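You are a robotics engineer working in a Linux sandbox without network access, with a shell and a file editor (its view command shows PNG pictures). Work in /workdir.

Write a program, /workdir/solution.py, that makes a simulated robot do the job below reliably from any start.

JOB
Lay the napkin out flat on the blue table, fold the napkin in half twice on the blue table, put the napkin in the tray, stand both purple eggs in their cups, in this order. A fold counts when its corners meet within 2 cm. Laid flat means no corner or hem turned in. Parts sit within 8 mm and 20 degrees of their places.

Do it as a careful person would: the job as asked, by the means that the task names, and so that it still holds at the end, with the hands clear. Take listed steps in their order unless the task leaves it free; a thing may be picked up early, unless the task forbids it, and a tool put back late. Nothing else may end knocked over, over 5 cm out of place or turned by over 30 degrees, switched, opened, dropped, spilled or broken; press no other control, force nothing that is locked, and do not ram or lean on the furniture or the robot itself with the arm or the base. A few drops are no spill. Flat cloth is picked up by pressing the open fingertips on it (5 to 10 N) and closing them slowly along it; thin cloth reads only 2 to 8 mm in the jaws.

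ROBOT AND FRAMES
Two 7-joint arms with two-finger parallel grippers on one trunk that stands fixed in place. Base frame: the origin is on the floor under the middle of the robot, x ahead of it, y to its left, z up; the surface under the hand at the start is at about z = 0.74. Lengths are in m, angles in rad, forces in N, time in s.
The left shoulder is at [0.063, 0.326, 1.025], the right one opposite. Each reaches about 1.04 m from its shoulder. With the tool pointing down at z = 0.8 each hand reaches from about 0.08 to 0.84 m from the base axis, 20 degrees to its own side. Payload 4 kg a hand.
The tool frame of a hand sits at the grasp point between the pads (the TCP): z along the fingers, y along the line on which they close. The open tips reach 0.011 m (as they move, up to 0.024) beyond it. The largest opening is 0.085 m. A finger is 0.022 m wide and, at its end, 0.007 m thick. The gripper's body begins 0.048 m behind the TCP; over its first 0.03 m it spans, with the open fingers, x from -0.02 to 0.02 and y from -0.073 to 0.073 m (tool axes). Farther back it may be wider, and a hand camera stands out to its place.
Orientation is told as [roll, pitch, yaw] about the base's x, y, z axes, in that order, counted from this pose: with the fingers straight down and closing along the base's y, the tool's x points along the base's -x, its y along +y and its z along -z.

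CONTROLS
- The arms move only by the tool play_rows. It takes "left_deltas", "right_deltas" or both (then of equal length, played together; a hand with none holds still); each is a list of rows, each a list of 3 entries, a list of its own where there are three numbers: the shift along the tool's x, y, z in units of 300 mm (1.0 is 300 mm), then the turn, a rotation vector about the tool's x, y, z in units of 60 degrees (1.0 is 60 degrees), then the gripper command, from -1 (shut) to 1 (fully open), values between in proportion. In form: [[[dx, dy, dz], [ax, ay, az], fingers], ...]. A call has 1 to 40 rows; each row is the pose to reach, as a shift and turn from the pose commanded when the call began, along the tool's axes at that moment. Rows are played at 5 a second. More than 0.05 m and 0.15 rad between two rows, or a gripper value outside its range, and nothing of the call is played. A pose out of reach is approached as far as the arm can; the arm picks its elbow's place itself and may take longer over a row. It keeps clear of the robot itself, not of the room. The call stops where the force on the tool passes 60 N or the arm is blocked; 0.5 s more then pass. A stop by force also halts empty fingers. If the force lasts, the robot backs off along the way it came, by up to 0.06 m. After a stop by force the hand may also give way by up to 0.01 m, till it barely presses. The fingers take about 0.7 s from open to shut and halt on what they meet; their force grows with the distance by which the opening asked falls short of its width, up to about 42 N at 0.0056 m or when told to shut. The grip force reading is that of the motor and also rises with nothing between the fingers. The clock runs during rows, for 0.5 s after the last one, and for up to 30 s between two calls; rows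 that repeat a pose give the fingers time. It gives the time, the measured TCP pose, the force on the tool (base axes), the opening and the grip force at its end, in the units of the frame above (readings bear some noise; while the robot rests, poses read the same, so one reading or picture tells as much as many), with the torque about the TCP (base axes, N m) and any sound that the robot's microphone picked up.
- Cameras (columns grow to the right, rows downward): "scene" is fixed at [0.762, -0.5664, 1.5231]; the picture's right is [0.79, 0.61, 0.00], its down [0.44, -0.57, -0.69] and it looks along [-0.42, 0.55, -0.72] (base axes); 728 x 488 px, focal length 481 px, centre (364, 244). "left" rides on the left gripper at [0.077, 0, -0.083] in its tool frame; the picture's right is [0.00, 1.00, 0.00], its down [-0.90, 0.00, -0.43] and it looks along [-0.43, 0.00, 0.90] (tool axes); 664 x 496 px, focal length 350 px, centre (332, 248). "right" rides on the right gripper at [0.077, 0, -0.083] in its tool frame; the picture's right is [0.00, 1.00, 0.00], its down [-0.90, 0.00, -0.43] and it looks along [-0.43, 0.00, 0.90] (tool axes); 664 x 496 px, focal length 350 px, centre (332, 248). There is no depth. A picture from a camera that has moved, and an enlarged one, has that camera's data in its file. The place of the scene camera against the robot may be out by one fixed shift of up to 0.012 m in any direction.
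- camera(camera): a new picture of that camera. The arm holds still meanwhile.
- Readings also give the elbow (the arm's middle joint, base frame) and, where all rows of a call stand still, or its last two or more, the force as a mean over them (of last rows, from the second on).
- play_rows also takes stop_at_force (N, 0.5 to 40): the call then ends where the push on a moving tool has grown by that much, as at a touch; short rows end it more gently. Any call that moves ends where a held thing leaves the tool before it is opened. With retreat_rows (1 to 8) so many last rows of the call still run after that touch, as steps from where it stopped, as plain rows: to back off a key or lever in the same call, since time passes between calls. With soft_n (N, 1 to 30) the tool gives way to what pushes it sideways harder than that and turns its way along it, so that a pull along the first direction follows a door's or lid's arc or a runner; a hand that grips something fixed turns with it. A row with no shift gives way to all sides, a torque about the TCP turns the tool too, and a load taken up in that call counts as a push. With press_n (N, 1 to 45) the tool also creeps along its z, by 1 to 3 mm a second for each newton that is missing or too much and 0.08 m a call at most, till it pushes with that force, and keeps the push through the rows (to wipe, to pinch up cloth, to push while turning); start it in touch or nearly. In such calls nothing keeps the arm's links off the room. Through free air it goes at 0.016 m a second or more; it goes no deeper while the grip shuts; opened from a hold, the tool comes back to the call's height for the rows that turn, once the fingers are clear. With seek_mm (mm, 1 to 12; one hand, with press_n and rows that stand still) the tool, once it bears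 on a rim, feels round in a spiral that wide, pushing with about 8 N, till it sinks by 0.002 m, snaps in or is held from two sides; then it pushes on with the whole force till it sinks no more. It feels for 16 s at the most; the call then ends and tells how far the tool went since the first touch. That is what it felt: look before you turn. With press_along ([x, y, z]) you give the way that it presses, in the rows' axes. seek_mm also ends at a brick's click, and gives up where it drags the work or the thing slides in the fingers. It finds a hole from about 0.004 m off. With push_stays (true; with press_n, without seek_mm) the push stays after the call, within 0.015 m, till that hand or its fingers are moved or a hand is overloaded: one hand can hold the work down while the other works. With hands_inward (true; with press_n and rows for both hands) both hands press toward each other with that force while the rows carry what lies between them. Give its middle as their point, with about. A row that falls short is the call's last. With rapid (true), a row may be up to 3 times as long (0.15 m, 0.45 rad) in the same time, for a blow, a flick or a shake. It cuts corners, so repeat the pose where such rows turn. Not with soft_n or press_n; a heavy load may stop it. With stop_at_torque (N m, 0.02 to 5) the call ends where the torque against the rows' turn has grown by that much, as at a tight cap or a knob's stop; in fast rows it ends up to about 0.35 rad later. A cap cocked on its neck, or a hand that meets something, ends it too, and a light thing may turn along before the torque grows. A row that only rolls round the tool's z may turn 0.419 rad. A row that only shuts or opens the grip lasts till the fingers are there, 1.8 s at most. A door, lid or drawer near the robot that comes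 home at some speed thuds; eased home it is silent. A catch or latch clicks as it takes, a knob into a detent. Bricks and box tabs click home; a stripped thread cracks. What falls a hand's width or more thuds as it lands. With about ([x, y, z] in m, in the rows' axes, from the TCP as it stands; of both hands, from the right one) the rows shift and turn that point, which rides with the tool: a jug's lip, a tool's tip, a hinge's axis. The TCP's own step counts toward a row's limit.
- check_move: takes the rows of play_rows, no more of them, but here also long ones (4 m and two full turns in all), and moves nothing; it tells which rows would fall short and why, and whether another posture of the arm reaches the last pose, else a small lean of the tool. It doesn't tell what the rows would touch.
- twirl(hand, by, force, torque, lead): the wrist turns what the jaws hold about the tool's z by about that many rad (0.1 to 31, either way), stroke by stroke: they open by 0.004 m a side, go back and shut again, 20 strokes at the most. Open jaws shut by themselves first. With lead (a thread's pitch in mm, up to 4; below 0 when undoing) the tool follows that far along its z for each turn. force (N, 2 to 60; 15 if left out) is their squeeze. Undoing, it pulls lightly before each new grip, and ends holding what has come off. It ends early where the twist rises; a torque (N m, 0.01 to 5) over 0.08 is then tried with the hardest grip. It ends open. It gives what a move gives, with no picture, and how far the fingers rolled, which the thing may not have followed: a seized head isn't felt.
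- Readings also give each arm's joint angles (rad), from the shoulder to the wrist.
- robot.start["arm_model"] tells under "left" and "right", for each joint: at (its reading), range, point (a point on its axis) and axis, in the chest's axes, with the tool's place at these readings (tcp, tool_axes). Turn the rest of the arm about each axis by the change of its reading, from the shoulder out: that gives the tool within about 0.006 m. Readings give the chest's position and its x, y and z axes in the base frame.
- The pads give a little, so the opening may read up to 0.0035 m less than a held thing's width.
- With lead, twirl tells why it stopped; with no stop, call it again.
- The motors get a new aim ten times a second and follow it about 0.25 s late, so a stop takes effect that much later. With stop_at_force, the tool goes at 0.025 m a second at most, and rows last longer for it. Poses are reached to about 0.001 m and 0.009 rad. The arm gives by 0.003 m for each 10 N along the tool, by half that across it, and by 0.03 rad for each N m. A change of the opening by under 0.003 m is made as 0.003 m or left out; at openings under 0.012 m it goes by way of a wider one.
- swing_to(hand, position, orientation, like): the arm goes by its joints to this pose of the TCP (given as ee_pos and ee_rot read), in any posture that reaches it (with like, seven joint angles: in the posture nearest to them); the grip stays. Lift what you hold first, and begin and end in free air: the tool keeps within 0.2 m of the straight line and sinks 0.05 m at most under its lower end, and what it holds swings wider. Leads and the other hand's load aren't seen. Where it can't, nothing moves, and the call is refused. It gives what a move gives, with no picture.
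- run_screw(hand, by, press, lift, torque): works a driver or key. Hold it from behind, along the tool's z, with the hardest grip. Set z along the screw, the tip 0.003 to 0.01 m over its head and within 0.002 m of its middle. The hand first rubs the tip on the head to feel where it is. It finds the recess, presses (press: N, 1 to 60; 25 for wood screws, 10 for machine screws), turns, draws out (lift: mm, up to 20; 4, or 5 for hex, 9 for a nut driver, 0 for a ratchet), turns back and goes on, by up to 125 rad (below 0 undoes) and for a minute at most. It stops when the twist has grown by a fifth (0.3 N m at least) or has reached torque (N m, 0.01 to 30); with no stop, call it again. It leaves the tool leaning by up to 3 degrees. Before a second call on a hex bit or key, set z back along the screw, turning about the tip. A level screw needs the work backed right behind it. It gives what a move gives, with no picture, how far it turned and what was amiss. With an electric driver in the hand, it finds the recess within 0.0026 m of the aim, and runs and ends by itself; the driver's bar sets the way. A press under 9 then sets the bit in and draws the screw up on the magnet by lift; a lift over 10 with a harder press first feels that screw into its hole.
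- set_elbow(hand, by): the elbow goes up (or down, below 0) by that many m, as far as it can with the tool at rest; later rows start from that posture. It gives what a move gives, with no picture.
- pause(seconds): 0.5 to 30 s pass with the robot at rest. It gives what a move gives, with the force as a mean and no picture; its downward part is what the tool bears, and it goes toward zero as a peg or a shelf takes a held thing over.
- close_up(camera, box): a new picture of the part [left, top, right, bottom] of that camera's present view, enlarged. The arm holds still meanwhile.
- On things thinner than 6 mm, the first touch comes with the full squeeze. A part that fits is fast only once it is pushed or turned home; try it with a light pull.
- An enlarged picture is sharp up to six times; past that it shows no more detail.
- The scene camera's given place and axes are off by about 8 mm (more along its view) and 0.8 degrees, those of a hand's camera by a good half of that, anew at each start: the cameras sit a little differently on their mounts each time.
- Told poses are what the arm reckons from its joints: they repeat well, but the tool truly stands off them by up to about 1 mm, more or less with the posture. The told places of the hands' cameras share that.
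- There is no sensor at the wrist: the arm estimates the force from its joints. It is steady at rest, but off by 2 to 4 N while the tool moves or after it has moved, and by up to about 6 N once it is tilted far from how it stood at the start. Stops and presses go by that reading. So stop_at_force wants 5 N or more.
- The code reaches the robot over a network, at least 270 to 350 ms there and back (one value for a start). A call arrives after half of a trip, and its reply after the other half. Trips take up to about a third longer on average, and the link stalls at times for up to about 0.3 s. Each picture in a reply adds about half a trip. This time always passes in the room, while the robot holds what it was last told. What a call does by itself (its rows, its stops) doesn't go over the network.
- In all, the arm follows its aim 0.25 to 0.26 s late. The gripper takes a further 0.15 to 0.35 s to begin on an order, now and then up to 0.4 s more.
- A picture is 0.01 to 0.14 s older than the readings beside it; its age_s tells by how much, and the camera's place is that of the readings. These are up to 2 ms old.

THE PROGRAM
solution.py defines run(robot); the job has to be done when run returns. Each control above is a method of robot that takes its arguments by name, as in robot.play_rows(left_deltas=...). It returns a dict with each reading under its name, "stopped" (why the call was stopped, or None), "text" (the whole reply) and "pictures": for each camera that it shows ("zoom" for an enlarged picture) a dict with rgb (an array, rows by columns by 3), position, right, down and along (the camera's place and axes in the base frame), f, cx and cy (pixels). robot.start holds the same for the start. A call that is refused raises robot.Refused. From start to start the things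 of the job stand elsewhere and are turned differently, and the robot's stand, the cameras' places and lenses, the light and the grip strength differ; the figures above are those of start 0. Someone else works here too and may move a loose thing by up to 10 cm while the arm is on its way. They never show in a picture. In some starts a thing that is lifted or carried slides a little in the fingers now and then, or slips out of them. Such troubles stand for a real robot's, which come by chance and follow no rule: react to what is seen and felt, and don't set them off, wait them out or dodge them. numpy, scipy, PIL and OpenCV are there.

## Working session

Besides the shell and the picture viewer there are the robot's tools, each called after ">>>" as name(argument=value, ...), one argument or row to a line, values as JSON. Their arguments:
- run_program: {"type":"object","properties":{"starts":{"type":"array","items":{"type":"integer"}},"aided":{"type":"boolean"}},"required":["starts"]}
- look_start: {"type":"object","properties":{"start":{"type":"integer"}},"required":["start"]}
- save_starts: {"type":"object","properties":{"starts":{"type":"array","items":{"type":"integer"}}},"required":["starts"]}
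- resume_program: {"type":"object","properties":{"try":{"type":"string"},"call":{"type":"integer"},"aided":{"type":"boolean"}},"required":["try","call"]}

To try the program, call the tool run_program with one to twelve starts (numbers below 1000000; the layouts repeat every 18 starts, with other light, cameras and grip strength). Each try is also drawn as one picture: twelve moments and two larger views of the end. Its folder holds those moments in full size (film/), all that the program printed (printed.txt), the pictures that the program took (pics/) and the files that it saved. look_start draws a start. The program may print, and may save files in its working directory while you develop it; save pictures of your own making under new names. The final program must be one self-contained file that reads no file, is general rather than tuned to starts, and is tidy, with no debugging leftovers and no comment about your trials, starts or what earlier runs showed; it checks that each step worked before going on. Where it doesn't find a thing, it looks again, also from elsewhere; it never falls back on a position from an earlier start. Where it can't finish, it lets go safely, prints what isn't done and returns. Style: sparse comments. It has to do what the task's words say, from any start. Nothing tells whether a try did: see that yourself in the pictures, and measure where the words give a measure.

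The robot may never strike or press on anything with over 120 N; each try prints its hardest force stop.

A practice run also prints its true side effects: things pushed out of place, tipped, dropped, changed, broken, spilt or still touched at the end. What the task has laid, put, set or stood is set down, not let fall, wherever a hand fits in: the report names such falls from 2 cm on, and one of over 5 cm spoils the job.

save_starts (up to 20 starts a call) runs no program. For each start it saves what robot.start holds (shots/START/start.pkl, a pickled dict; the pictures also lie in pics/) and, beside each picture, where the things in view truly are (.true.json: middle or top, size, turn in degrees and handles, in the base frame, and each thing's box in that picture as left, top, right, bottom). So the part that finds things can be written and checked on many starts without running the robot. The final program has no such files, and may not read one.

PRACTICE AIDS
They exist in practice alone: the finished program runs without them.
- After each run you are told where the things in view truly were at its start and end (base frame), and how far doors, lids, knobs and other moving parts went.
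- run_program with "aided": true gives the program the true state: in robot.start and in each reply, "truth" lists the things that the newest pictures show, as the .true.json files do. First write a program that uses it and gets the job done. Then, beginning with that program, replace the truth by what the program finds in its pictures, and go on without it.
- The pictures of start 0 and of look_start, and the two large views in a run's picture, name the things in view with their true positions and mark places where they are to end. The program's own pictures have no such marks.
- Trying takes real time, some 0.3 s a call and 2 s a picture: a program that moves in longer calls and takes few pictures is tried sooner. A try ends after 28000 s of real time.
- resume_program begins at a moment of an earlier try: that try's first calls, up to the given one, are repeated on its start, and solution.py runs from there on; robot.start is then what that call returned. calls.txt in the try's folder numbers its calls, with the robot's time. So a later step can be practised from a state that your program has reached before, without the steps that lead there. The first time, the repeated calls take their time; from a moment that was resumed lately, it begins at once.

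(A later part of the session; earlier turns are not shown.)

>>> run_program(
  starts=[42,43,44,45,46,47,48,49,50,51,52,53],
  aided=true,
)

```text
start 42: the program ran to its end; ended at 173 s after 74 calls; force stops 0; side effects: none; picture: runs/083_start42/film.png
truly, at the start (base frame, m): napkin middle [0.6, 0.177, 0.758], its own corners [[0.583, 0.143, 0.74], [0.505, 0.174, 0.763], [0.535, 0.305, 0.741], [0.743, 0.147, 0.741]], 31% lying open; blue table top [0.647, 0.248, 0.74], turned 90.0 degrees; breakfast tray top [0.502, -0.23, 0.745], turned -90.0 degrees; purple egg middle [0.56, -0.408, 0.775], turned 86.0 degrees; purple egg middle [0.426, -0.396, 0.761], turned 177.0 degrees; tray middle [0.502, -0.23, 0.75], turned -90.0 degrees; double egg cup middle [0.625, -0.23, 0.76], turned 90.0 degrees; drying stand middle [0.594, -0.41, 0.747], turned 176.0 degrees; green iced cake middle [0.467, 0.45, 0.752], turned -175.0 degrees
truly, at the end (base frame, m): napkin middle [0.625, 0.187, 0.752], its own corners [[0.494, 0.3, 0.763], [0.693, 0.246, 0.741], [0.712, 0.044, 0.745], [0.651, 0.219, 0.749]], 33% lying open; blue table top [0.647, 0.248, 0.74], turned 90.0 degrees; breakfast tray top [0.502, -0.23, 0.745], turned -90.0 degrees; purple egg middle [0.56, -0.408, 0.775], turned 86.0 degrees; purple egg middle [0.426, -0.396, 0.761], turned 177.0 degrees; tray middle [0.502, -0.23, 0.75], turned -90.0 degrees; double egg cup middle [0.625, -0.23, 0.76], turned 90.0 degrees; drying stand middle [0.594, -0.41, 0.747], turned 176.0 degrees
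truly, parts that move: pink cake box right front ear turns from 90 (shut) to 0 (open) degrees: -0 at the start, -0 to -0 on the way, -0 at the end; pink cake box right side turns from 90 (shut) to 0 (open) degrees: 0 at the start, 0 to 0 on the way, 0 at the end; pink cake box right back ear turns from 90 (shut) to 0 (open) degrees: 0 at the start, 0 to 0 on the way, 0 at the end; pink cake box right lid wing turns from 90 (shut) to 0 (open) degrees: 0 at the start, 0 to 0 on the way, 0 at the end; pink cake box back wall turns from 90 (shut) to 0 (open) degrees: -0 at the start, -0 to -0 on the way, -0 at the end; pink cake box front wall turns from 90 (shut) to 0 (open) degrees: -0 at the start, -0 to -0 on the way, -0 at the end; pink cake box lid turns from 90 (shut) to 0 (open) degrees: -0 at the start, -0 to -0 on the way, -0 at the end; pink cake box lid flap turns from 90 (shut) to 0 (open) degrees: 0 at the start, 0 to 0 on the way, 0 at the end
Not done: lay the napkin flat and fold it twice; put the napkin in the tray; stand both eggs in their cups

start 43: the program ran to its end; ended at 368 s after 144 calls; force stops 0; side effects: none; picture: runs/083_start43/film.png
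truly, at the start (base frame, m): napkin middle [0.612, 0.094, 0.756], its own corners [[0.587, 0.066, 0.741], [0.505, 0.114, 0.745], [0.572, 0.198, 0.743], [0.76, 0.043, 0.741]], 32% lying open; blue table top [0.647, 0.248, 0.74], turned 90.0 degrees; breakfast tray top [0.502, -0.23, 0.745], turned -90.0 degrees; purple egg middle [0.47, -0.421, 0.761], turned -141.0 degrees; purple egg middle [0.656, -0.429, 0.775], turned 85.0 degrees; green iced cake middle [0.467, 0.45, 0.752], turned -175.0 degrees
truly, at the end (base frame, m): napkin middle [0.448, 0.336, 0.743], its own corners [[0.343, 0.393, 0.756], [0.348, 0.392, 0.741], [0.35, 0.394, 0.742], [0.346, 0.395, 0.743]], 25% lying open; blue table top [0.647, 0.248, 0.74], turned 90.0 degrees; breakfast tray top [0.502, -0.23, 0.745], turned -90.0 degrees; purple egg middle [0.47, -0.421, 0.761], turned -141.0 degrees; purple egg middle [0.656, -0.429, 0.775], turned 85.0 degrees; tray middle [0.502, -0.23, 0.75], turned -90.0 degrees; double egg cup middle [0.625, -0.23, 0.76], turned 90.0 degrees; drying stand middle [0.622, -0.426, 0.747], turned 175.0 degrees
truly, parts that move: pink cake box right front ear turns from 90 (shut) to 0 (open) degrees: -0 at the start, -0 to -0 on the way, -0 at the end; pink cake box right side turns from 90 (shut) to 0 (open) degrees: 0 at the start, 0 to 0 on the way, 0 at the end; pink cake box right back ear turns from 90 (shut) to 0 (open) degrees: 0 at the start, 0 to 0 on the way, 0 at the end; pink cake box right lid wing turns from 90 (shut) to 0 (open) degrees: 0 at the start, 0 to 0 on the way, 0 at the end; pink cake box back wall turns from 90 (shut) to 0 (open) degrees: -0 at the start, -0 to -0 on the way, -0 at the end; pink cake box lid turns from 90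 (shut) to 0 (open) degrees: -0 at the start, -0 to -0 on the way, -0 at the end; pink cake box front wall turns from 90 (shut) to 0 (open) degrees: -0 at the start, -0 to -0 on the way, -0 at the end; pink cake box lid flap turns from 90 (shut) to 0 (open) degrees: 0 at the start, 0 to 0 on the way, 0 at the end
Not done: lay the napkin flat and fold it twice; put the napkin in the tray; stand both eggs in their cups

start 44: the program ran to its end; ended at 486 s after 209 calls; force stops 0; side effects: none; picture: runs/083_start44/film.png
truly, at the start (base frame, m): napkin middle [0.644, 0.104, 0.758], its own corners [[0.614, 0.079, 0.741], [0.556, 0.111, 0.785], [0.623, 0.203, 0.741], [0.796, 0.065, 0.741]], 34% lying open; blue table top [0.647, 0.198, 0.74], turned 90.0 degrees; breakfast tray top [0.502, -0.28, 0.745], turned -90.0 degrees; purple egg middle [0.443, -0.467, 0.775], turned 90.0 degrees; purple egg middle [0.778, -0.415, 0.761], turned 90.0 degrees; drying stand middle [0.477, -0.467, 0.747], turned -180.0 degrees; green iced cake middle [0.467, 0.4, 0.752], turned -175.0 degrees
truly, at the end (base frame, m): napkin middle [0.504, -0.28, 0.748], its own corners [[0.442, -0.173, 0.753], [0.434, -0.185, 0.747], [0.433, -0.182, 0.746], [0.437, -0.183, 0.756]], 25% lying open; blue table top [0.647, 0.198, 0.74], turned 90.0 degrees; breakfast tray top [0.502, -0.28, 0.745], turned -90.0 degrees; purple egg middle [0.626, -0.247, 0.79], turned 90.0 degrees; purple egg middle [0.623, -0.315, 0.79], turned -96.0 degrees; double egg cup middle [0.625, -0.28, 0.76], turned 90.0 degrees; tray middle [0.502, -0.28, 0.75], turned -90.0 degrees; green iced cake middle [0.467, 0.4, 0.752], turned -175.0 degrees; pink cake box right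 front ear middle [0.41, 0.492, 0.741], turned to -0.0 degrees (shut 90.0, open 0.0); pink cake box right side middle [0.5, 0.492, 0.741], turned to 0.0 degrees (shut 90.0, open 0.0); pink cake box front wall middle [0.412, 0.6, 0.741], turned to -0.0 degrees (shut 90.0, open 0.0); pink cake box middle [0.5, 0.6, 0.741], turned -90.0 degrees; pink cake box right back ear middle [0.588, 0.492, 0.741], turned to 0.0 degrees (shut 90.0, open 0.0); drying stand middle [0.477, -0.468, 0.747], turned -180.0 degrees; pink cake box back wall middle [0.588, 0.6, 0.741], turned to -0.0 degrees (shut 90.0, open 0.0); pink cake box right lid wing middle [0.674, 0.502, 0.741], turned to 0.0 degrees (shut 90.0, open 0.0)
truly, parts that move: pink cake box right front ear turns from 90 (shut) to 0 (open) degrees: -0 at the start, -0 to -0 on the way, -0 at the end; pink cake box right side turns from 90 (shut) to 0 (open) degrees: 0 at the start, 0 to 0 on the way, 0 at the end; pink cake box right back ear turns from 90 (shut) to 0 (open) degrees: 0 at the start, 0 to 0 on the way, 0 at the end; pink cake box right lid wing turns from 90 (shut) to 0 (open) degrees: 0 at the start, 0 to 0 on the way, 0 at the end; pink cake box back wall turns from 90 (shut) to 0 (open) degrees: -0 at the start, -0 to -0 on the way, -0 at the end; pink cake box lid turns from 90 (shut) to 0 (open) degrees: -0 at the start, -0 to -0 on the way, -0 at the end; pink cake box lid flap turns from 90 (shut) to 0 (open) degrees: 0 at the start, 0 to 0 on the way, 0 at the end; pink cake box front wall turns from 90 (shut) to 0 (open) degrees: -0 at the start, -0 to -0 on the way, -0 at the end
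Done.

start 45: the program ran to its end; ended at 336 s after 135 calls; force stops 0; side effects: none; picture: runs/083_start45/film.png
truly, at the start (base frame, m): napkin middle [0.483, 0.236, 0.755], its own corners [[0.448, 0.221, 0.741], [0.393, 0.289, 0.745], [0.506, 0.33, 0.741], [0.594, 0.115, 0.741]], 32% lying open; blue table top [0.547, 0.398, 0.74], turned 90.0 degrees; breakfast tray top [0.402, -0.08, 0.745], turned -90.0 degrees; purple egg middle [0.264, -0.277, 0.761], turned 26.0 degrees; purple egg middle [0.595, -0.292, 0.761], turned 42.0 degrees; tray middle [0.402, -0.08, 0.75], turned -90.0 degrees; double egg cup middle [0.525, -0.08, 0.76], turned 90.0 degrees; drying stand middle [0.437, -0.265, 0.747], turned -180.0 degrees; green iced cake middle [0.367, 0.6, 0.752], turned -175.0 degrees; pink cake box right back ear middle [0.488, 0.692, 0.741], turned to 0.0 degrees (shut 90.0, open 0.0)
truly, at the end (base frame, m): napkin middle [0.41, 0.481, 0.743], its own corners [[0.349, 0.579, 0.756], [0.351, 0.58, 0.741], [0.354, 0.582, 0.741], [0.353, 0.582, 0.742]], 25% lying open; blue table top [0.547, 0.398, 0.74], turned 90.0 degrees; breakfast tray top [0.402, -0.08, 0.745], turned -90.0 degrees; purple egg middle [0.264, -0.277, 0.761], turned 26.0 degrees; purple egg middle [0.595, -0.292, 0.761], turned 42.0 degrees; tray middle [0.402, -0.08, 0.75], turned -90.0 degrees; double egg cup middle [0.525, -0.08, 0.76], turned 90.0 degrees; drying stand middle [0.437, -0.265, 0.747], turned -180.0 degrees
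truly, parts that move: pink cake box right back ear turns from 90 (shut) to 0 (open) degrees: 0 at the start, 0 to 0 on the way, 0 at the end; pink cake box right side turns from 90 (shut) to 0 (open) degrees: 0 at the start, 0 to 0 on the way, 0 at the end; pink cake box right lid wing turns from 90 (shut) to 0 (open) degrees: 0 at the start, 0 to 0 on the way, 0 at the end; pink cake box right front ear turns from 90 (shut) to 0 (open) degrees: -0 at the start, -0 to -0 on the way, -0 at the end; pink cake box back wall turns from 90 (shut) to 0 (open) degrees: -0 at the start, -0 to -0 on the way, -0 at the end; pink cake box lid turns from 90 (shut) to 0 (open) degrees: -0 at the start, -0 to -0 on the way, -0 at the end; pink cake box lid flap turns from 90 (shut) to 0 (open) degrees: 0 at the start, 0 to 0 on the way, 0 at the end; pink cake box front wall turns from 90 (shut) to 0 (open) degrees: -0 at the start, -0 to -0 on the way, -0 at the end
Not done: lay the napkin flat and fold it twice; put the napkin in the tray; stand both eggs in their cups

start 46: the program ran to its end; ended at 508 s after 220 calls; force stops 0; side effects: none; picture: runs/083_start46/film.png
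truly, at the start (base frame, m): napkin middle [0.544, 0.262, 0.756], its own corners [[0.505, 0.252, 0.741], [0.444, 0.294, 0.748], [0.549, 0.364, 0.741], [0.69, 0.181, 0.743]], 33% lying open; blue table top [0.547, 0.348, 0.74], turned 90.0 degrees; breakfast tray top [0.402, -0.13, 0.745], turned -90.0 degrees; purple egg middle [0.353, -0.31, 0.775], turned 70.0 degrees; purple egg middle [0.65, -0.268, 0.761], turned 25.0 degrees; double egg cup middle [0.525, -0.13, 0.76], turned 90.0 degrees; tray middle [0.402, -0.13, 0.75], turned -90.0 degrees; drying stand middle [0.385, -0.322, 0.747], turned 160.0 degrees; green iced cake middle [0.367, 0.55, 0.752], turned -175.0 degrees
truly, at the end (base frame, m): napkin middle [0.403, -0.126, 0.749], its own corners [[0.33, -0.031, 0.747], [0.325, -0.034, 0.747], [0.324, -0.031, 0.746], [0.332, -0.038, 0.749]], 25% lying open; blue table top [0.547, 0.348, 0.74], turned 90.0 degrees; breakfast tray top [0.402, -0.13, 0.745], turned -90.0 degrees; purple egg middle [0.526, -0.095, 0.79], turned 68.0 degrees; purple egg middle [0.524, -0.164, 0.79], turned -67.0 degrees; double egg cup middle [0.525, -0.129, 0.76], turned 90.0 degrees; tray middle [0.402, -0.13, 0.75], turned -90.0 degrees; green iced cake middle [0.367, 0.55, 0.752], turned -175.0 degrees; pink cake box right side middle [0.4, 0.642, 0.741], turned to 0.0 degrees (shut 90.0, open 0.0); pink cake box right back ear middle [0.488, 0.642, 0.741], turned to 0.0 degrees (shut 90.0, open 0.0); pink cake box right front ear middle [0.31, 0.642, 0.741], turned to -0.0 degrees (shut 90.0, open 0.0); pink cake box middle [0.4, 0.75, 0.741], turned -90.0 degrees; pink cake box right lid wing middle [0.574, 0.652, 0.741], turned to 0.0 degrees (shut 90.0,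 open 0.0); pink cake box back wall middle [0.488, 0.75, 0.741], turned to -0.0 degrees (shut 90.0, open 0.0); pink cake box front wall middle [0.312, 0.75, 0.741], turned to -0.0 degrees (shut 90.0, open 0.0); pink cake box wall top middle [0.287, 0.75, 0.741], turned to -0.0 degrees (shut 90.0, open 0.0)
truly, parts that move: pink cake box right back ear turns from 90 (shut) to 0 (open) degrees: 0 at the start, 0 to 0 on the way, 0 at the end; pink cake box right lid wing turns from 90 (shut) to 0 (open) degrees: 0 at the start, 0 to 0 on the way, 0 at the end; pink cake box right side turns from 90 (shut) to 0 (open) degrees: 0 at the start, 0 to 0 on the way, 0 at the end; pink cake box right front ear turns from 90 (shut) to 0 (open) degrees: -0 at the start, -0 to -0 on the way, -0 at the end; pink cake box lid turns from 90 (shut) to 0 (open) degrees: -0 at the start, -0 to -0 on the way, -0 at the end; pink cake box back wall turns from 90 (shut) to 0 (open) degrees: -0 at the start, -0 to -0 on the way, -0 at the end; pink cake box lid flap turns from 90 (shut) to 0 (open) degrees: 0 at the start, 0 to 0 on the way, 0 at the end; pink cake box front wall turns from 90 (shut) to 0 (open) degrees: -0 at the start, -0 to -0 on the way, -0 at the end
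Done.

start 47: the program ran to its end; ended at 491 s after 206 calls; force stops 0; side effects: none; picture: runs/083_start47/film.png
truly, at the start (base frame, m): napkin middle [0.652, 0.239, 0.758], its own corners [[0.612, 0.213, 0.74], [0.547, 0.241, 0.747], [0.625, 0.327, 0.741], [0.813, 0.186, 0.741]], 35% lying open; blue table top [0.647, 0.298, 0.74], turned 90.0 degrees; breakfast tray top [0.502, -0.18, 0.745], turned -90.0 degrees; purple egg middle [0.714, -0.316, 0.761], turned 108.0 degrees; purple egg middle [0.354, -0.362, 0.761], turned -4.0 degrees; tray middle [0.502, -0.18, 0.75], turned -90.0 degrees; double egg cup middle [0.625, -0.18, 0.76], turned 90.0 degrees; drying stand middle [0.537, -0.365, 0.747], turned -180.0 degrees
truly, at the end (base frame, m): napkin middle [0.5, -0.182, 0.748], its own corners [[0.418, -0.098, 0.755], [0.418, -0.094, 0.747], [0.423, -0.091, 0.748], [0.421, -0.093, 0.756]], 25% lying open; breakfast tray top [0.502, -0.18, 0.745], turned -90.0 degrees; purple egg middle [0.625, -0.215, 0.79], turned -90.0 degrees; purple egg middle [0.625, -0.145, 0.79], turned 131.0 degrees; double egg cup middle [0.625, -0.18, 0.76], turned 90.0 degrees; tray middle [0.502, -0.18, 0.75], turned -90.0 degrees; green iced cake middle [0.467, 0.5, 0.752], turned -175.0 degrees; pink cake box right side middle [0.5, 0.592, 0.741], turned to 0.0 degrees (shut 90.0, open 0.0); pink cake box inner wall middle [0.363, 0.7, 0.741], turned to 0.0 degrees (shut 90.0, open 0.0); pink cake box middle [0.5, 0.7, 0.741], turned -90.0 degrees; pink cake box right back ear middle [0.588, 0.592, 0.741], turned to 0.0 degrees (shut 90.0, open 0.0); drying stand middle [0.537, -0.365, 0.747], turned -180.0 degrees; pink cake box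 back wall middle [0.589, 0.7, 0.741], turned to -0.0 degrees (shut 90.0, open 0.0); pink cake box right lid wing middle [0.674, 0.602, 0.741], turned to 0.0 degrees (shut 90.0, open 0.0); pink cake box left side middle [0.5, 0.808, 0.741], turned to 0.0 degrees (shut 90.0, open 0.0); pink cake box lid middle [0.672, 0.7, 0.741], turned to -0.0 degrees (shut 90.0, open 0.0)
truly, parts that move: pink cake box right back ear turns from 90 (shut) to 0 (open) degrees: 0 at the start, 0 to 0 on the way, 0 at the end; pink cake box right lid wing turns from 90 (shut) to 0 (open) degrees: 0 at the start, 0 to 0 on the way, 0 at the end; pink cake box right side turns from 90 (shut) to 0 (open) degrees: 0 at the start, 0 to 0 on the way, 0 at the end; pink cake box right front ear turns from 90 (shut) to 0 (open) degrees: -0 at the start, -0 to -0 on the way, -0 at the end; pink cake box lid turns from 90 (shut) to 0 (open) degrees: -0 at the start, -0 to -0 on the way, -0 at the end; pink cake box back wall turns from 90 (shut) to 0 (open) degrees: -0 at the start, -0 to -0 on the way, -0 at the end; pink cake box lid flap turns from 90 (shut) to 0 (open) degrees: 0 at the start, 0 to 0 on the way, 0 at the end; pink cake box front wall turns from 90 (shut) to 0 (open) degrees: -0 at the start, -0 to -0 on the way, -0 at the end
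Done.

start 48: the program ran to its end; ended at 505 s after 229 calls; force stops 0; side effects: none; picture: runs/083_start48/film.png
truly, at the start (base frame, m): napkin middle [0.517, 0.199, 0.758], its own corners [[0.492, 0.151, 0.741], [0.405, 0.19, 0.751], [0.485, 0.29, 0.74], [0.679, 0.183, 0.741]], 30% lying open; blue table top [0.547, 0.298, 0.74], turned 90.0 degrees; breakfast tray top [0.402, -0.18, 0.745], turned -90.0 degrees; purple egg middle [0.627, -0.377, 0.761], turned 65.0 degrees; purple egg middle [0.32, -0.406, 0.761], turned -14.0 degrees; tray middle [0.402, -0.18, 0.75], turned -90.0 degrees; double egg cup middle [0.525, -0.18, 0.76], turned 90.0 degrees; drying stand middle [0.437, -0.365, 0.747], turned -180.0 degrees; green iced cake middle [0.367, 0.5, 0.752], turned -175.0 degrees
truly, at the end (base frame, m): napkin middle [0.404, -0.184, 0.748], its own corners [[0.323, -0.08, 0.746], [0.319, -0.111, 0.748], [0.32, -0.11, 0.746], [0.326, -0.092, 0.751]], 27% lying open; blue table top [0.547, 0.298, 0.74], turned 90.0 degrees; breakfast tray top [0.402, -0.18, 0.745], turned -90.0 degrees; purple egg middle [0.528, -0.219, 0.79], turned -67.0 degrees; purple egg middle [0.527, -0.149, 0.79], turned 98.0 degrees; double egg cup middle [0.527, -0.184, 0.76], turned 92.0 degrees; tray middle [0.402, -0.18, 0.75], turned -90.0 degrees; green iced cake middle [0.367, 0.5, 0.752], turned -175.0 degrees; pink cake box right side middle [0.4, 0.592, 0.741], turned to 0.0 degrees (shut 90.0, open 0.0); pink cake box right back ear middle [0.488, 0.592, 0.741], turned to 0.0 degrees (shut 90.0, open 0.0); drying stand middle [0.437, -0.365, 0.747], turned -180.0 degrees; pink cake box right front ear middle [0.31, 0.592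, 0.741], turned to -0.0 degrees (shut 90.0, open 0.0); pink cake box middle [0.4, 0.7, 0.741], turned -90.0 degrees; pink cake box right lid wing middle [0.574, 0.602, 0.741], turned to 0.0 degrees (shut 90.0, open 0.0); pink cake box back wall middle [0.488, 0.7, 0.741], turned to -0.0 degrees (shut 90.0, open 0.0); pink cake box front wall middle [0.312, 0.7, 0.741], turned to -0.0 degrees (shut 90.0, open 0.0)
truly, parts that move: pink cake box right back ear turns from 90 (shut) to 0 (open) degrees: 0 at the start, 0 to 0 on the way, 0 at the end; pink cake box right side turns from 90 (shut) to 0 (open) degrees: 0 at the start, 0 to 0 on the way, 0 at the end; pink cake box right lid wing turns from 90 (shut) to 0 (open) degrees: 0 at the start, 0 to 0 on the way, 0 at the end; pink cake box right front ear turns from 90 (shut) to 0 (open) degrees: -0 at the start, -0 to -0 on the way, -0 at the end; pink cake box back wall turns from 90 (shut) to 0 (open) degrees: -0 at the start, -0 to -0 on the way, -0 at the end; pink cake box lid turns from 90 (shut) to 0 (open) degrees: -0 at the start, -0 to -0 on the way, -0 at the end; pink cake box lid flap turns from 90 (shut) to 0 (open) degrees: 0 at the start, 0 to 0 on the way, 0 at the end; pink cake box front wall turns from 90 (shut) to 0 (open) degrees: -0 at the start, -0 to -0 on the way, -0 at the end
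Done.

start 49: the program ran to its end; ended at 468 s after 189 calls; force stops 0; side effects: none; picture: runs/083_start49/film.png
truly, at the start (base frame, m): napkin middle [0.632, 0.196, 0.759], its own corners [[0.617, 0.163, 0.74], [0.539, 0.171, 0.757], [0.574, 0.299, 0.741], [0.742, 0.216, 0.741]], 29% lying open; blue table top [0.647, 0.298, 0.74], turned 90.0 degrees; breakfast tray top [0.502, -0.18, 0.745], turned -90.0 degrees; purple egg middle [0.402, -0.371, 0.761], turned -127.0 degrees; purple egg middle [0.586, -0.405, 0.775], turned 89.0 degrees; tray middle [0.502, -0.18, 0.75], turned -90.0 degrees; double egg cup middle [0.625, -0.18, 0.76], turned 90.0 degrees; drying stand middle [0.552, -0.405, 0.747], turned 179.0 degrees; green iced cake middle [0.467, 0.5, 0.752], turned -175.0 degrees
truly, at the end (base frame, m): napkin middle [0.485, -0.188, 0.749], its own corners [[0.388, -0.1, 0.755], [0.544, -0.165, 0.75], [0.382, -0.129, 0.746], [0.385, -0.126, 0.751]], 26% lying open; blue table top [0.647, 0.298, 0.74], turned 90.0 degrees; breakfast tray top [0.502, -0.18, 0.745], turned -90.0 degrees; purple egg middle [0.402, -0.371, 0.761], turned -127.0 degrees; purple egg middle [0.586, -0.405, 0.775], turned 89.0 degrees; green iced cake middle [0.467, 0.5, 0.752], turned -175.0 degrees; pink cake box right front ear middle [0.41, 0.592, 0.741], turned to -0.0 degrees (shut 90.0, open 0.0); pink cake box right side middle [0.5, 0.592, 0.741], turned to 0.0 degrees (shut 90.0, open 0.0); pink cake box front wall middle [0.412, 0.7, 0.741], turned to -0.0 degrees (shut 90.0, open 0.0); pink cake box wall top middle [0.387, 0.7, 0.741], turned to -0.0 degrees (shut 90.0, open 0.0); pink cake box inner wall middle [0.362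, 0.7, 0.741], turned to 0.0 degrees (shut 90.0, open 0.0); pink cake box middle [0.5, 0.7, 0.741], turned -90.0 degrees; pink cake box right back ear middle [0.588, 0.592, 0.741], turned to 0.0 degrees (shut 90.0, open 0.0); pink cake box back wall middle [0.588, 0.7, 0.741], turned to -0.0 degrees (shut 90.0, open 0.0); pink cake box left front ear middle [0.41, 0.808, 0.741], turned to -0.0 degrees (shut 90.0, open 0.0); pink cake box right lid wing middle [0.674, 0.602, 0.741], turned to 0.0 degrees (shut 90.0, open 0.0)
truly, parts that move: pink cake box right side turns from 90 (shut) to 0 (open) degrees: 0 at the start, 0 to 0 on the way, 0 at the end; pink cake box right back ear turns from 90 (shut) to 0 (open) degrees: 0 at the start, 0 to 0 on the way, 0 at the end; pink cake box right front ear turns from 90 (shut) to 0 (open) degrees: -0 at the start, -0 to -0 on the way, -0 at the end; pink cake box right lid wing turns from 90 (shut) to 0 (open) degrees: 0 at the start, 0 to 0 on the way, 0 at the end; pink cake box back wall turns from 90 (shut) to 0 (open) degrees: -0 at the start, -0 to -0 on the way, -0 at the end; pink cake box lid turns from 90 (shut) to 0 (open) degrees: -0 at the start, -0 to -0 on the way, -0 at the end; pink cake box front wall turns from 90 (shut) to 0 (open) degrees: -0 at the start, -0 to -0 on the way, -0 at the end; pink cake box wall top turns from 90 (shut) to 0 (open) degrees: -0 at the start, -0 to -0 on the way, -0 at the end
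Done.

start 50: the program ran to its end; ended at 539 s after 237 calls; force stops 0; side effects: none; picture: runs/083_start50/film.png
truly, at the start (base frame, m): napkin middle [0.544, 0.125, 0.756], its own corners [[0.512, 0.098, 0.747], [0.439, 0.131, 0.744], [0.541, 0.23, 0.741], [0.693, 0.072, 0.741]], 29% lying open; blue table top [0.547, 0.248, 0.74], turned 90.0 degrees; breakfast tray top [0.402, -0.23, 0.745], turned -90.0 degrees; purple egg middle [0.536, -0.415, 0.775], turned 86.0 degrees; purple egg middle [0.398, -0.406, 0.761], turned -51.0 degrees; double egg cup middle [0.525, -0.23, 0.76], turned 90.0 degrees; tray middle [0.402, -0.23, 0.75], turned -90.0 degrees; drying stand middle [0.57, -0.418, 0.747], turned 176.0 degrees
truly, at the end (base frame, m): napkin middle [0.398, -0.23, 0.749], its own corners [[0.31, -0.146, 0.749], [0.319, -0.144, 0.747], [0.317, -0.144, 0.746], [0.376, -0.173, 0.76]], 26% lying open; blue table top [0.547, 0.248, 0.74], turned 90.0 degrees; breakfast tray top [0.402, -0.23, 0.745], turned -90.0 degrees; purple egg middle [0.526, -0.265, 0.79], turned 88.0 degrees; purple egg middle [0.523, -0.195, 0.79], turned 100.0 degrees; double egg cup middle [0.524, -0.23, 0.76], turned 91.0 degrees; tray middle [0.402, -0.23, 0.75], turned -90.0 degrees; green iced cake middle [0.367, 0.45, 0.752], turned -175.0 degrees; drying stand middle [0.57, -0.418, 0.747], turned 176.0 degrees; leaflet middle [0.79, 0.65, 0.873], turned -90.0 degrees
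truly, parts that move: pink cake box right back ear turns from 90 (shut) to 0 (open) degrees: 0 at the start, 0 to 0 on the way, 0 at the end; pink cake box right side turns from 90 (shut) to 0 (open) degrees: 0 at the start, 0 to 0 on the way, 0 at the end; pink cake box right front ear turns from 90 (shut) to 0 (open) degrees: -0 at the start, -0 to -0 on the way, -0 at the end
Done.

start 51: the program ran to its end; ended at 476 s after 178 calls; force stops 0; side effects: none; picture: runs/083_start51/film.png
truly, at the start (base frame, m): napkin middle [0.662, 0.328, 0.759], its own corners [[0.629, 0.313, 0.741], [0.563, 0.351, 0.741], [0.654, 0.423, 0.741], [0.798, 0.253, 0.741]], 28% lying open; blue table top [0.697, 0.398, 0.74], turned 90.0 degrees; breakfast tray top [0.552, -0.08, 0.745], turned -90.0 degrees; purple egg middle [0.423, -0.273, 0.761], turned 0.0 degrees; purple egg middle [0.777, -0.27, 0.761], turned 17.0 degrees; tray middle [0.552, -0.08, 0.75], turned -90.0 degrees; green iced cake middle [0.517, 0.6, 0.752], turned -175.0 degrees; double egg cup middle [0.675, -0.08, 0.76], turned 90.0 degrees; drying stand middle [0.587, -0.265, 0.747], turned -180.0 degrees; pink cake box right front ear middle [0.46, 0.692, 0.741], turned to -0.0 degrees (shut 90.0, open 0.0); pink cake box right side middle [0.55, 0.692, 0.741], turned to 0.0 degrees (shut 90.0, open 0.0); pink cake box right back ear middle [0.638, 0.692, 0.741], turned to 0.0 degrees (shut 90.0, open 0.0)
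truly, at the end (base frame, m): napkin middle [0.551, -0.077, 0.748], its own corners [[0.47, 0.009, 0.747], [0.467, 0.011, 0.746], [0.47, 0.004, 0.752], [0.47, 0.011, 0.752]], 25% lying open; blue table top [0.697, 0.398, 0.74], turned 90.0 degrees; breakfast tray top [0.552, -0.08, 0.745], turned -90.0 degrees; purple egg middle [0.423, -0.273, 0.761], turned 0.0 degrees; purple egg middle [0.777, -0.27, 0.761], turned 17.0 degrees; pink cake box right front ear middle [0.46, 0.692, 0.741], turned to -0.0 degrees (shut 90.0, open 0.0); green iced cake middle [0.517, 0.6, 0.752], turned -175.0 degrees; pink cake box right side middle [0.55, 0.692, 0.741], turned to 0.0 degrees (shut 90.0, open 0.0); pink cake box inner wall middle [0.412, 0.8, 0.741], turned to 0.0 degrees (shut 90.0, open 0.0); pink cake box front wall middle [0.462, 0.8, 0.741], turned to -0.0 degrees (shut 90.0, open 0.0); pink cake box middle [0.55, 0.8, 0.741], turned -90.0 degrees; pink cake box right back ear middle [0.638, 0.692, 0.741], turned to 0.0 degrees (shut 90.0, open 0.0); pink cake box back wall middle [0.638, 0.8, 0.741], turned to -0.0 degrees (shut 90.0, open 0.0); pink cake box right lid wing middle [0.724, 0.702, 0.741], turned to 0.0 degrees (shut 90.0, open 0.0); pink cake box lid middle [0.721, 0.8, 0.741], turned to -0.0 degrees (shut 90.0, open 0.0)
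truly, parts that move: pink cake box right front ear turns from 90 (shut) to 0 (open) degrees: -0 at the start, -0 to -0 on the way, -0 at the end; pink cake box right side turns from 90 (shut) to 0 (open) degrees: 0 at the start, 0 to 0 on the way, 0 at the end; pink cake box right back ear turns from 90 (shut) to 0 (open) degrees: 0 at the start, 0 to 0 on the way, 0 at the end; pink cake box right lid wing turns from 90 (shut) to 0 (open) degrees: 0 at the start, 0 to 0 on the way, 0 at the end; pink cake box back wall turns from 90 (shut) to 0 (open) degrees: -0 at the start, -0 to -0 on the way, -0 at the end; pink cake box lid turns from 90 (shut) to 0 (open) degrees: -0 at the start, -0 to -0 on the way, -0 at the end; pink cake box lid flap turns from 90 (shut) to 0 (open) degrees: 0 at the start, 0 to 0 on the way, 0 at the end; pink cake box front wall turns from 90 (shut) to 0 (open) degrees: -0 at the start, -0 to -0 on the way, -0 at the end
Done.

start 52: the program ran to its end; ended at 526 s after 232 calls; force stops 0; side effects: none; picture: runs/083_start52/film.png
truly, at the start (base frame, m): napkin middle [0.508, 0.108, 0.756], its own corners [[0.49, 0.077, 0.74], [0.428, 0.056, 0.745], [0.402, 0.193, 0.741], [0.671, 0.116, 0.742]], 36% lying open; blue table top [0.547, 0.198, 0.74], turned 90.0 degrees; breakfast tray top [0.402, -0.28, 0.745], turned -90.0 degrees; purple egg middle [0.355, -0.54, 0.761], turned -165.0 degrees; purple egg middle [0.527, -0.501, 0.775], turned 89.0 degrees; drying stand middle [0.493, -0.5, 0.747], turned 179.0 degrees; double egg cup middle [0.525, -0.28, 0.76], turned 90.0 degrees; tray middle [0.402, -0.28, 0.75], turned -90.0 degrees
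truly, at the end (base frame, m): napkin middle [0.4, -0.28, 0.748], its own corners [[0.322, -0.196, 0.761], [0.318, -0.192, 0.747], [0.321, -0.19, 0.751], [0.364, -0.219, 0.747]], 25% lying open; blue table top [0.547, 0.198, 0.74], turned 90.0 degrees; breakfast tray top [0.402, -0.28, 0.745], turned -90.0 degrees; purple egg middle [0.524, -0.315, 0.79], turned -86.0 degrees; purple egg middle [0.526, -0.245, 0.79], turned 86.0 degrees; double egg cup middle [0.525, -0.28, 0.76], turned 90.0 degrees; tray middle [0.402, -0.28, 0.75], turned -90.0 degrees; green iced cake middle [0.367, 0.4, 0.752], turned -175.0 degrees; pink cake box right side middle [0.4, 0.492, 0.741], turned to 0.0 degrees (shut 90.0, open 0.0); pink cake box right back ear middle [0.488, 0.492, 0.741], turned to 0.0 degrees (shut 90.0, open 0.0); pink cake box right front ear middle [0.31, 0.492, 0.741], turned to -0.0 degrees (shut 90.0, open 0.0); pink cake box middle [0.4, 0.6, 0.741], turned -90.0 degrees; pink cake box right lid wing middle [0.574, 0.502, 0.741], turned to 0.0 degrees (shut 90.0, open 0.0); pink cake box front wall middle [0.312, 0.6, 0.741], turned to -0.0 degrees (shut 90.0, open 0.0); pink cake box wall top middle [0.287, 0.6, 0.741], turned to -0.0 degrees (shut 90.0, open 0.0); pink cake box lid middle [0.571, 0.6, 0.741], turned to -0.0 degrees (shut 90.0, open 0.0)
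truly, parts that move: pink cake box right back ear turns from 90 (shut) to 0 (open) degrees: 0 at the start, 0 to 0 on the way, 0 at the end; pink cake box right side turns from 90 (shut) to 0 (open) degrees: 0 at the start, 0 to 0 on the way, 0 at the end; pink cake box right front ear turns from 90 (shut) to 0 (open) degrees: -0 at the start, -0 to -0 on the way, -0 at the end; pink cake box right lid wing turns from 90 (shut) to 0 (open) degrees: 0 at the start, 0 to 0 on the way, 0 at the end; pink cake box front wall turns from 90 (shut) to 0 (open) degrees: -0 at the start, -0 to -0 on the way, -0 at the end; pink cake box wall top turns from 90 (shut) to 0 (open) degrees: -0 at the start, -0 to -0 on the way, -0 at the end; pink cake box lid turns from 90 (shut) to 0 (open) degrees: -0 at the start, -0 to -0 on the way, -0 at the end; pink cake box inner wall turns from 90 (shut) to 0 (open) degrees: 0 at the start, 0 to 0 on the way, 0 at the end
Done.

start 53: the program ran to its end; ended at 284 s after 111 calls; force stops 0; side effects: none; picture: runs/083_start53/film.png
truly, at the start (base frame, m): napkin middle [0.564, 0.164, 0.757], its own corners [[0.535, 0.14, 0.741], [0.455, 0.169, 0.751], [0.535, 0.283, 0.741], [0.733, 0.122, 0.741]], 34% lying open; blue table top [0.697, 0.248, 0.74], turned 90.0 degrees; breakfast tray top [0.552, -0.23, 0.745], turned -90.0 degrees; purple egg middle [0.463, -0.431, 0.761], turned -137.0 degrees; purple egg middle [0.654, -0.402, 0.775], turned 89.0 degrees; green iced cake middle [0.517, 0.45, 0.752], turned -175.0 degrees; tray middle [0.552, -0.23, 0.75], turned -90.0 degrees; double egg cup middle [0.675, -0.23, 0.76], turned 90.0 degrees; drying stand middle [0.62, -0.402, 0.747], turned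 179.0 degrees; pink cake box right front ear middle [0.46, 0.542, 0.741], turned to -0.0 degrees (shut 90.0, open 0.0); pink cake box right side middle [0.55, 0.542, 0.741], turned to 0.0 degrees (shut 90.0, open 0.0); pink cake box right back ear middle [0.638, 0.542, 0.741], turned to 0.0 degrees (shut 90.0, open 0.0)
truly, at the end (base frame, m): napkin middle [0.484, 0.289, 0.743], its own corners [[0.458, 0.409, 0.741], [0.449, 0.399, 0.741], [0.451, 0.401, 0.741], [0.449, 0.396, 0.749]], 26% lying open; blue table top [0.697, 0.248, 0.74], turned 90.0 degrees; breakfast tray top [0.552, -0.23, 0.745], turned -90.0 degrees; purple egg middle [0.463, -0.431, 0.761], turned -137.0 degrees; purple egg middle [0.654, -0.402, 0.775], turned 89.0 degrees; tray middle [0.552, -0.23, 0.75], turned -90.0 degrees; drying stand middle [0.62, -0.402, 0.747], turned 179.0 degrees; double egg cup middle [0.675, -0.23, 0.76], turned 90.0 degrees
truly, parts that move: pink cake box right front ear turns from 90 (shut) to 0 (open) degrees: -0 at the start, -0 to -0 on the way, -0 at the end; pink cake box right side turns from 90 (shut) to 0 (open) degrees: 0 at the start, 0 to 0 on the way, 0 at the end; pink cake box right back ear turns from 90 (shut) to 0 (open) degrees: 0 at the start, 0 to 0 on the way, 0 at the end; pink cake box right lid wing turns from 90 (shut) to 0 (open) degrees: 0 at the start, 0 to 0 on the way, 0 at the end; pink cake box front wall turns from 90 (shut) to 0 (open) degrees: -0 at the start, -0 to -0 on the way, -0 at the end; pink cake box wall top turns from 90 (shut) to 0 (open) degrees: -0 at the start, -0 to -0 on the way, -0 at the end; pink cake box back wall turns from 90 (shut) to 0 (open) degrees: -0 at the start, -0 to -0 on the way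, -0 at the end; pink cake box lid turns from 90 (shut) to 0 (open) degrees: -0 at the start, -0 to -0 on the way, -0 at the end
Not done: lay the napkin flat and fold it twice; put the napkin in the tray; stand both eggs in their cups
```

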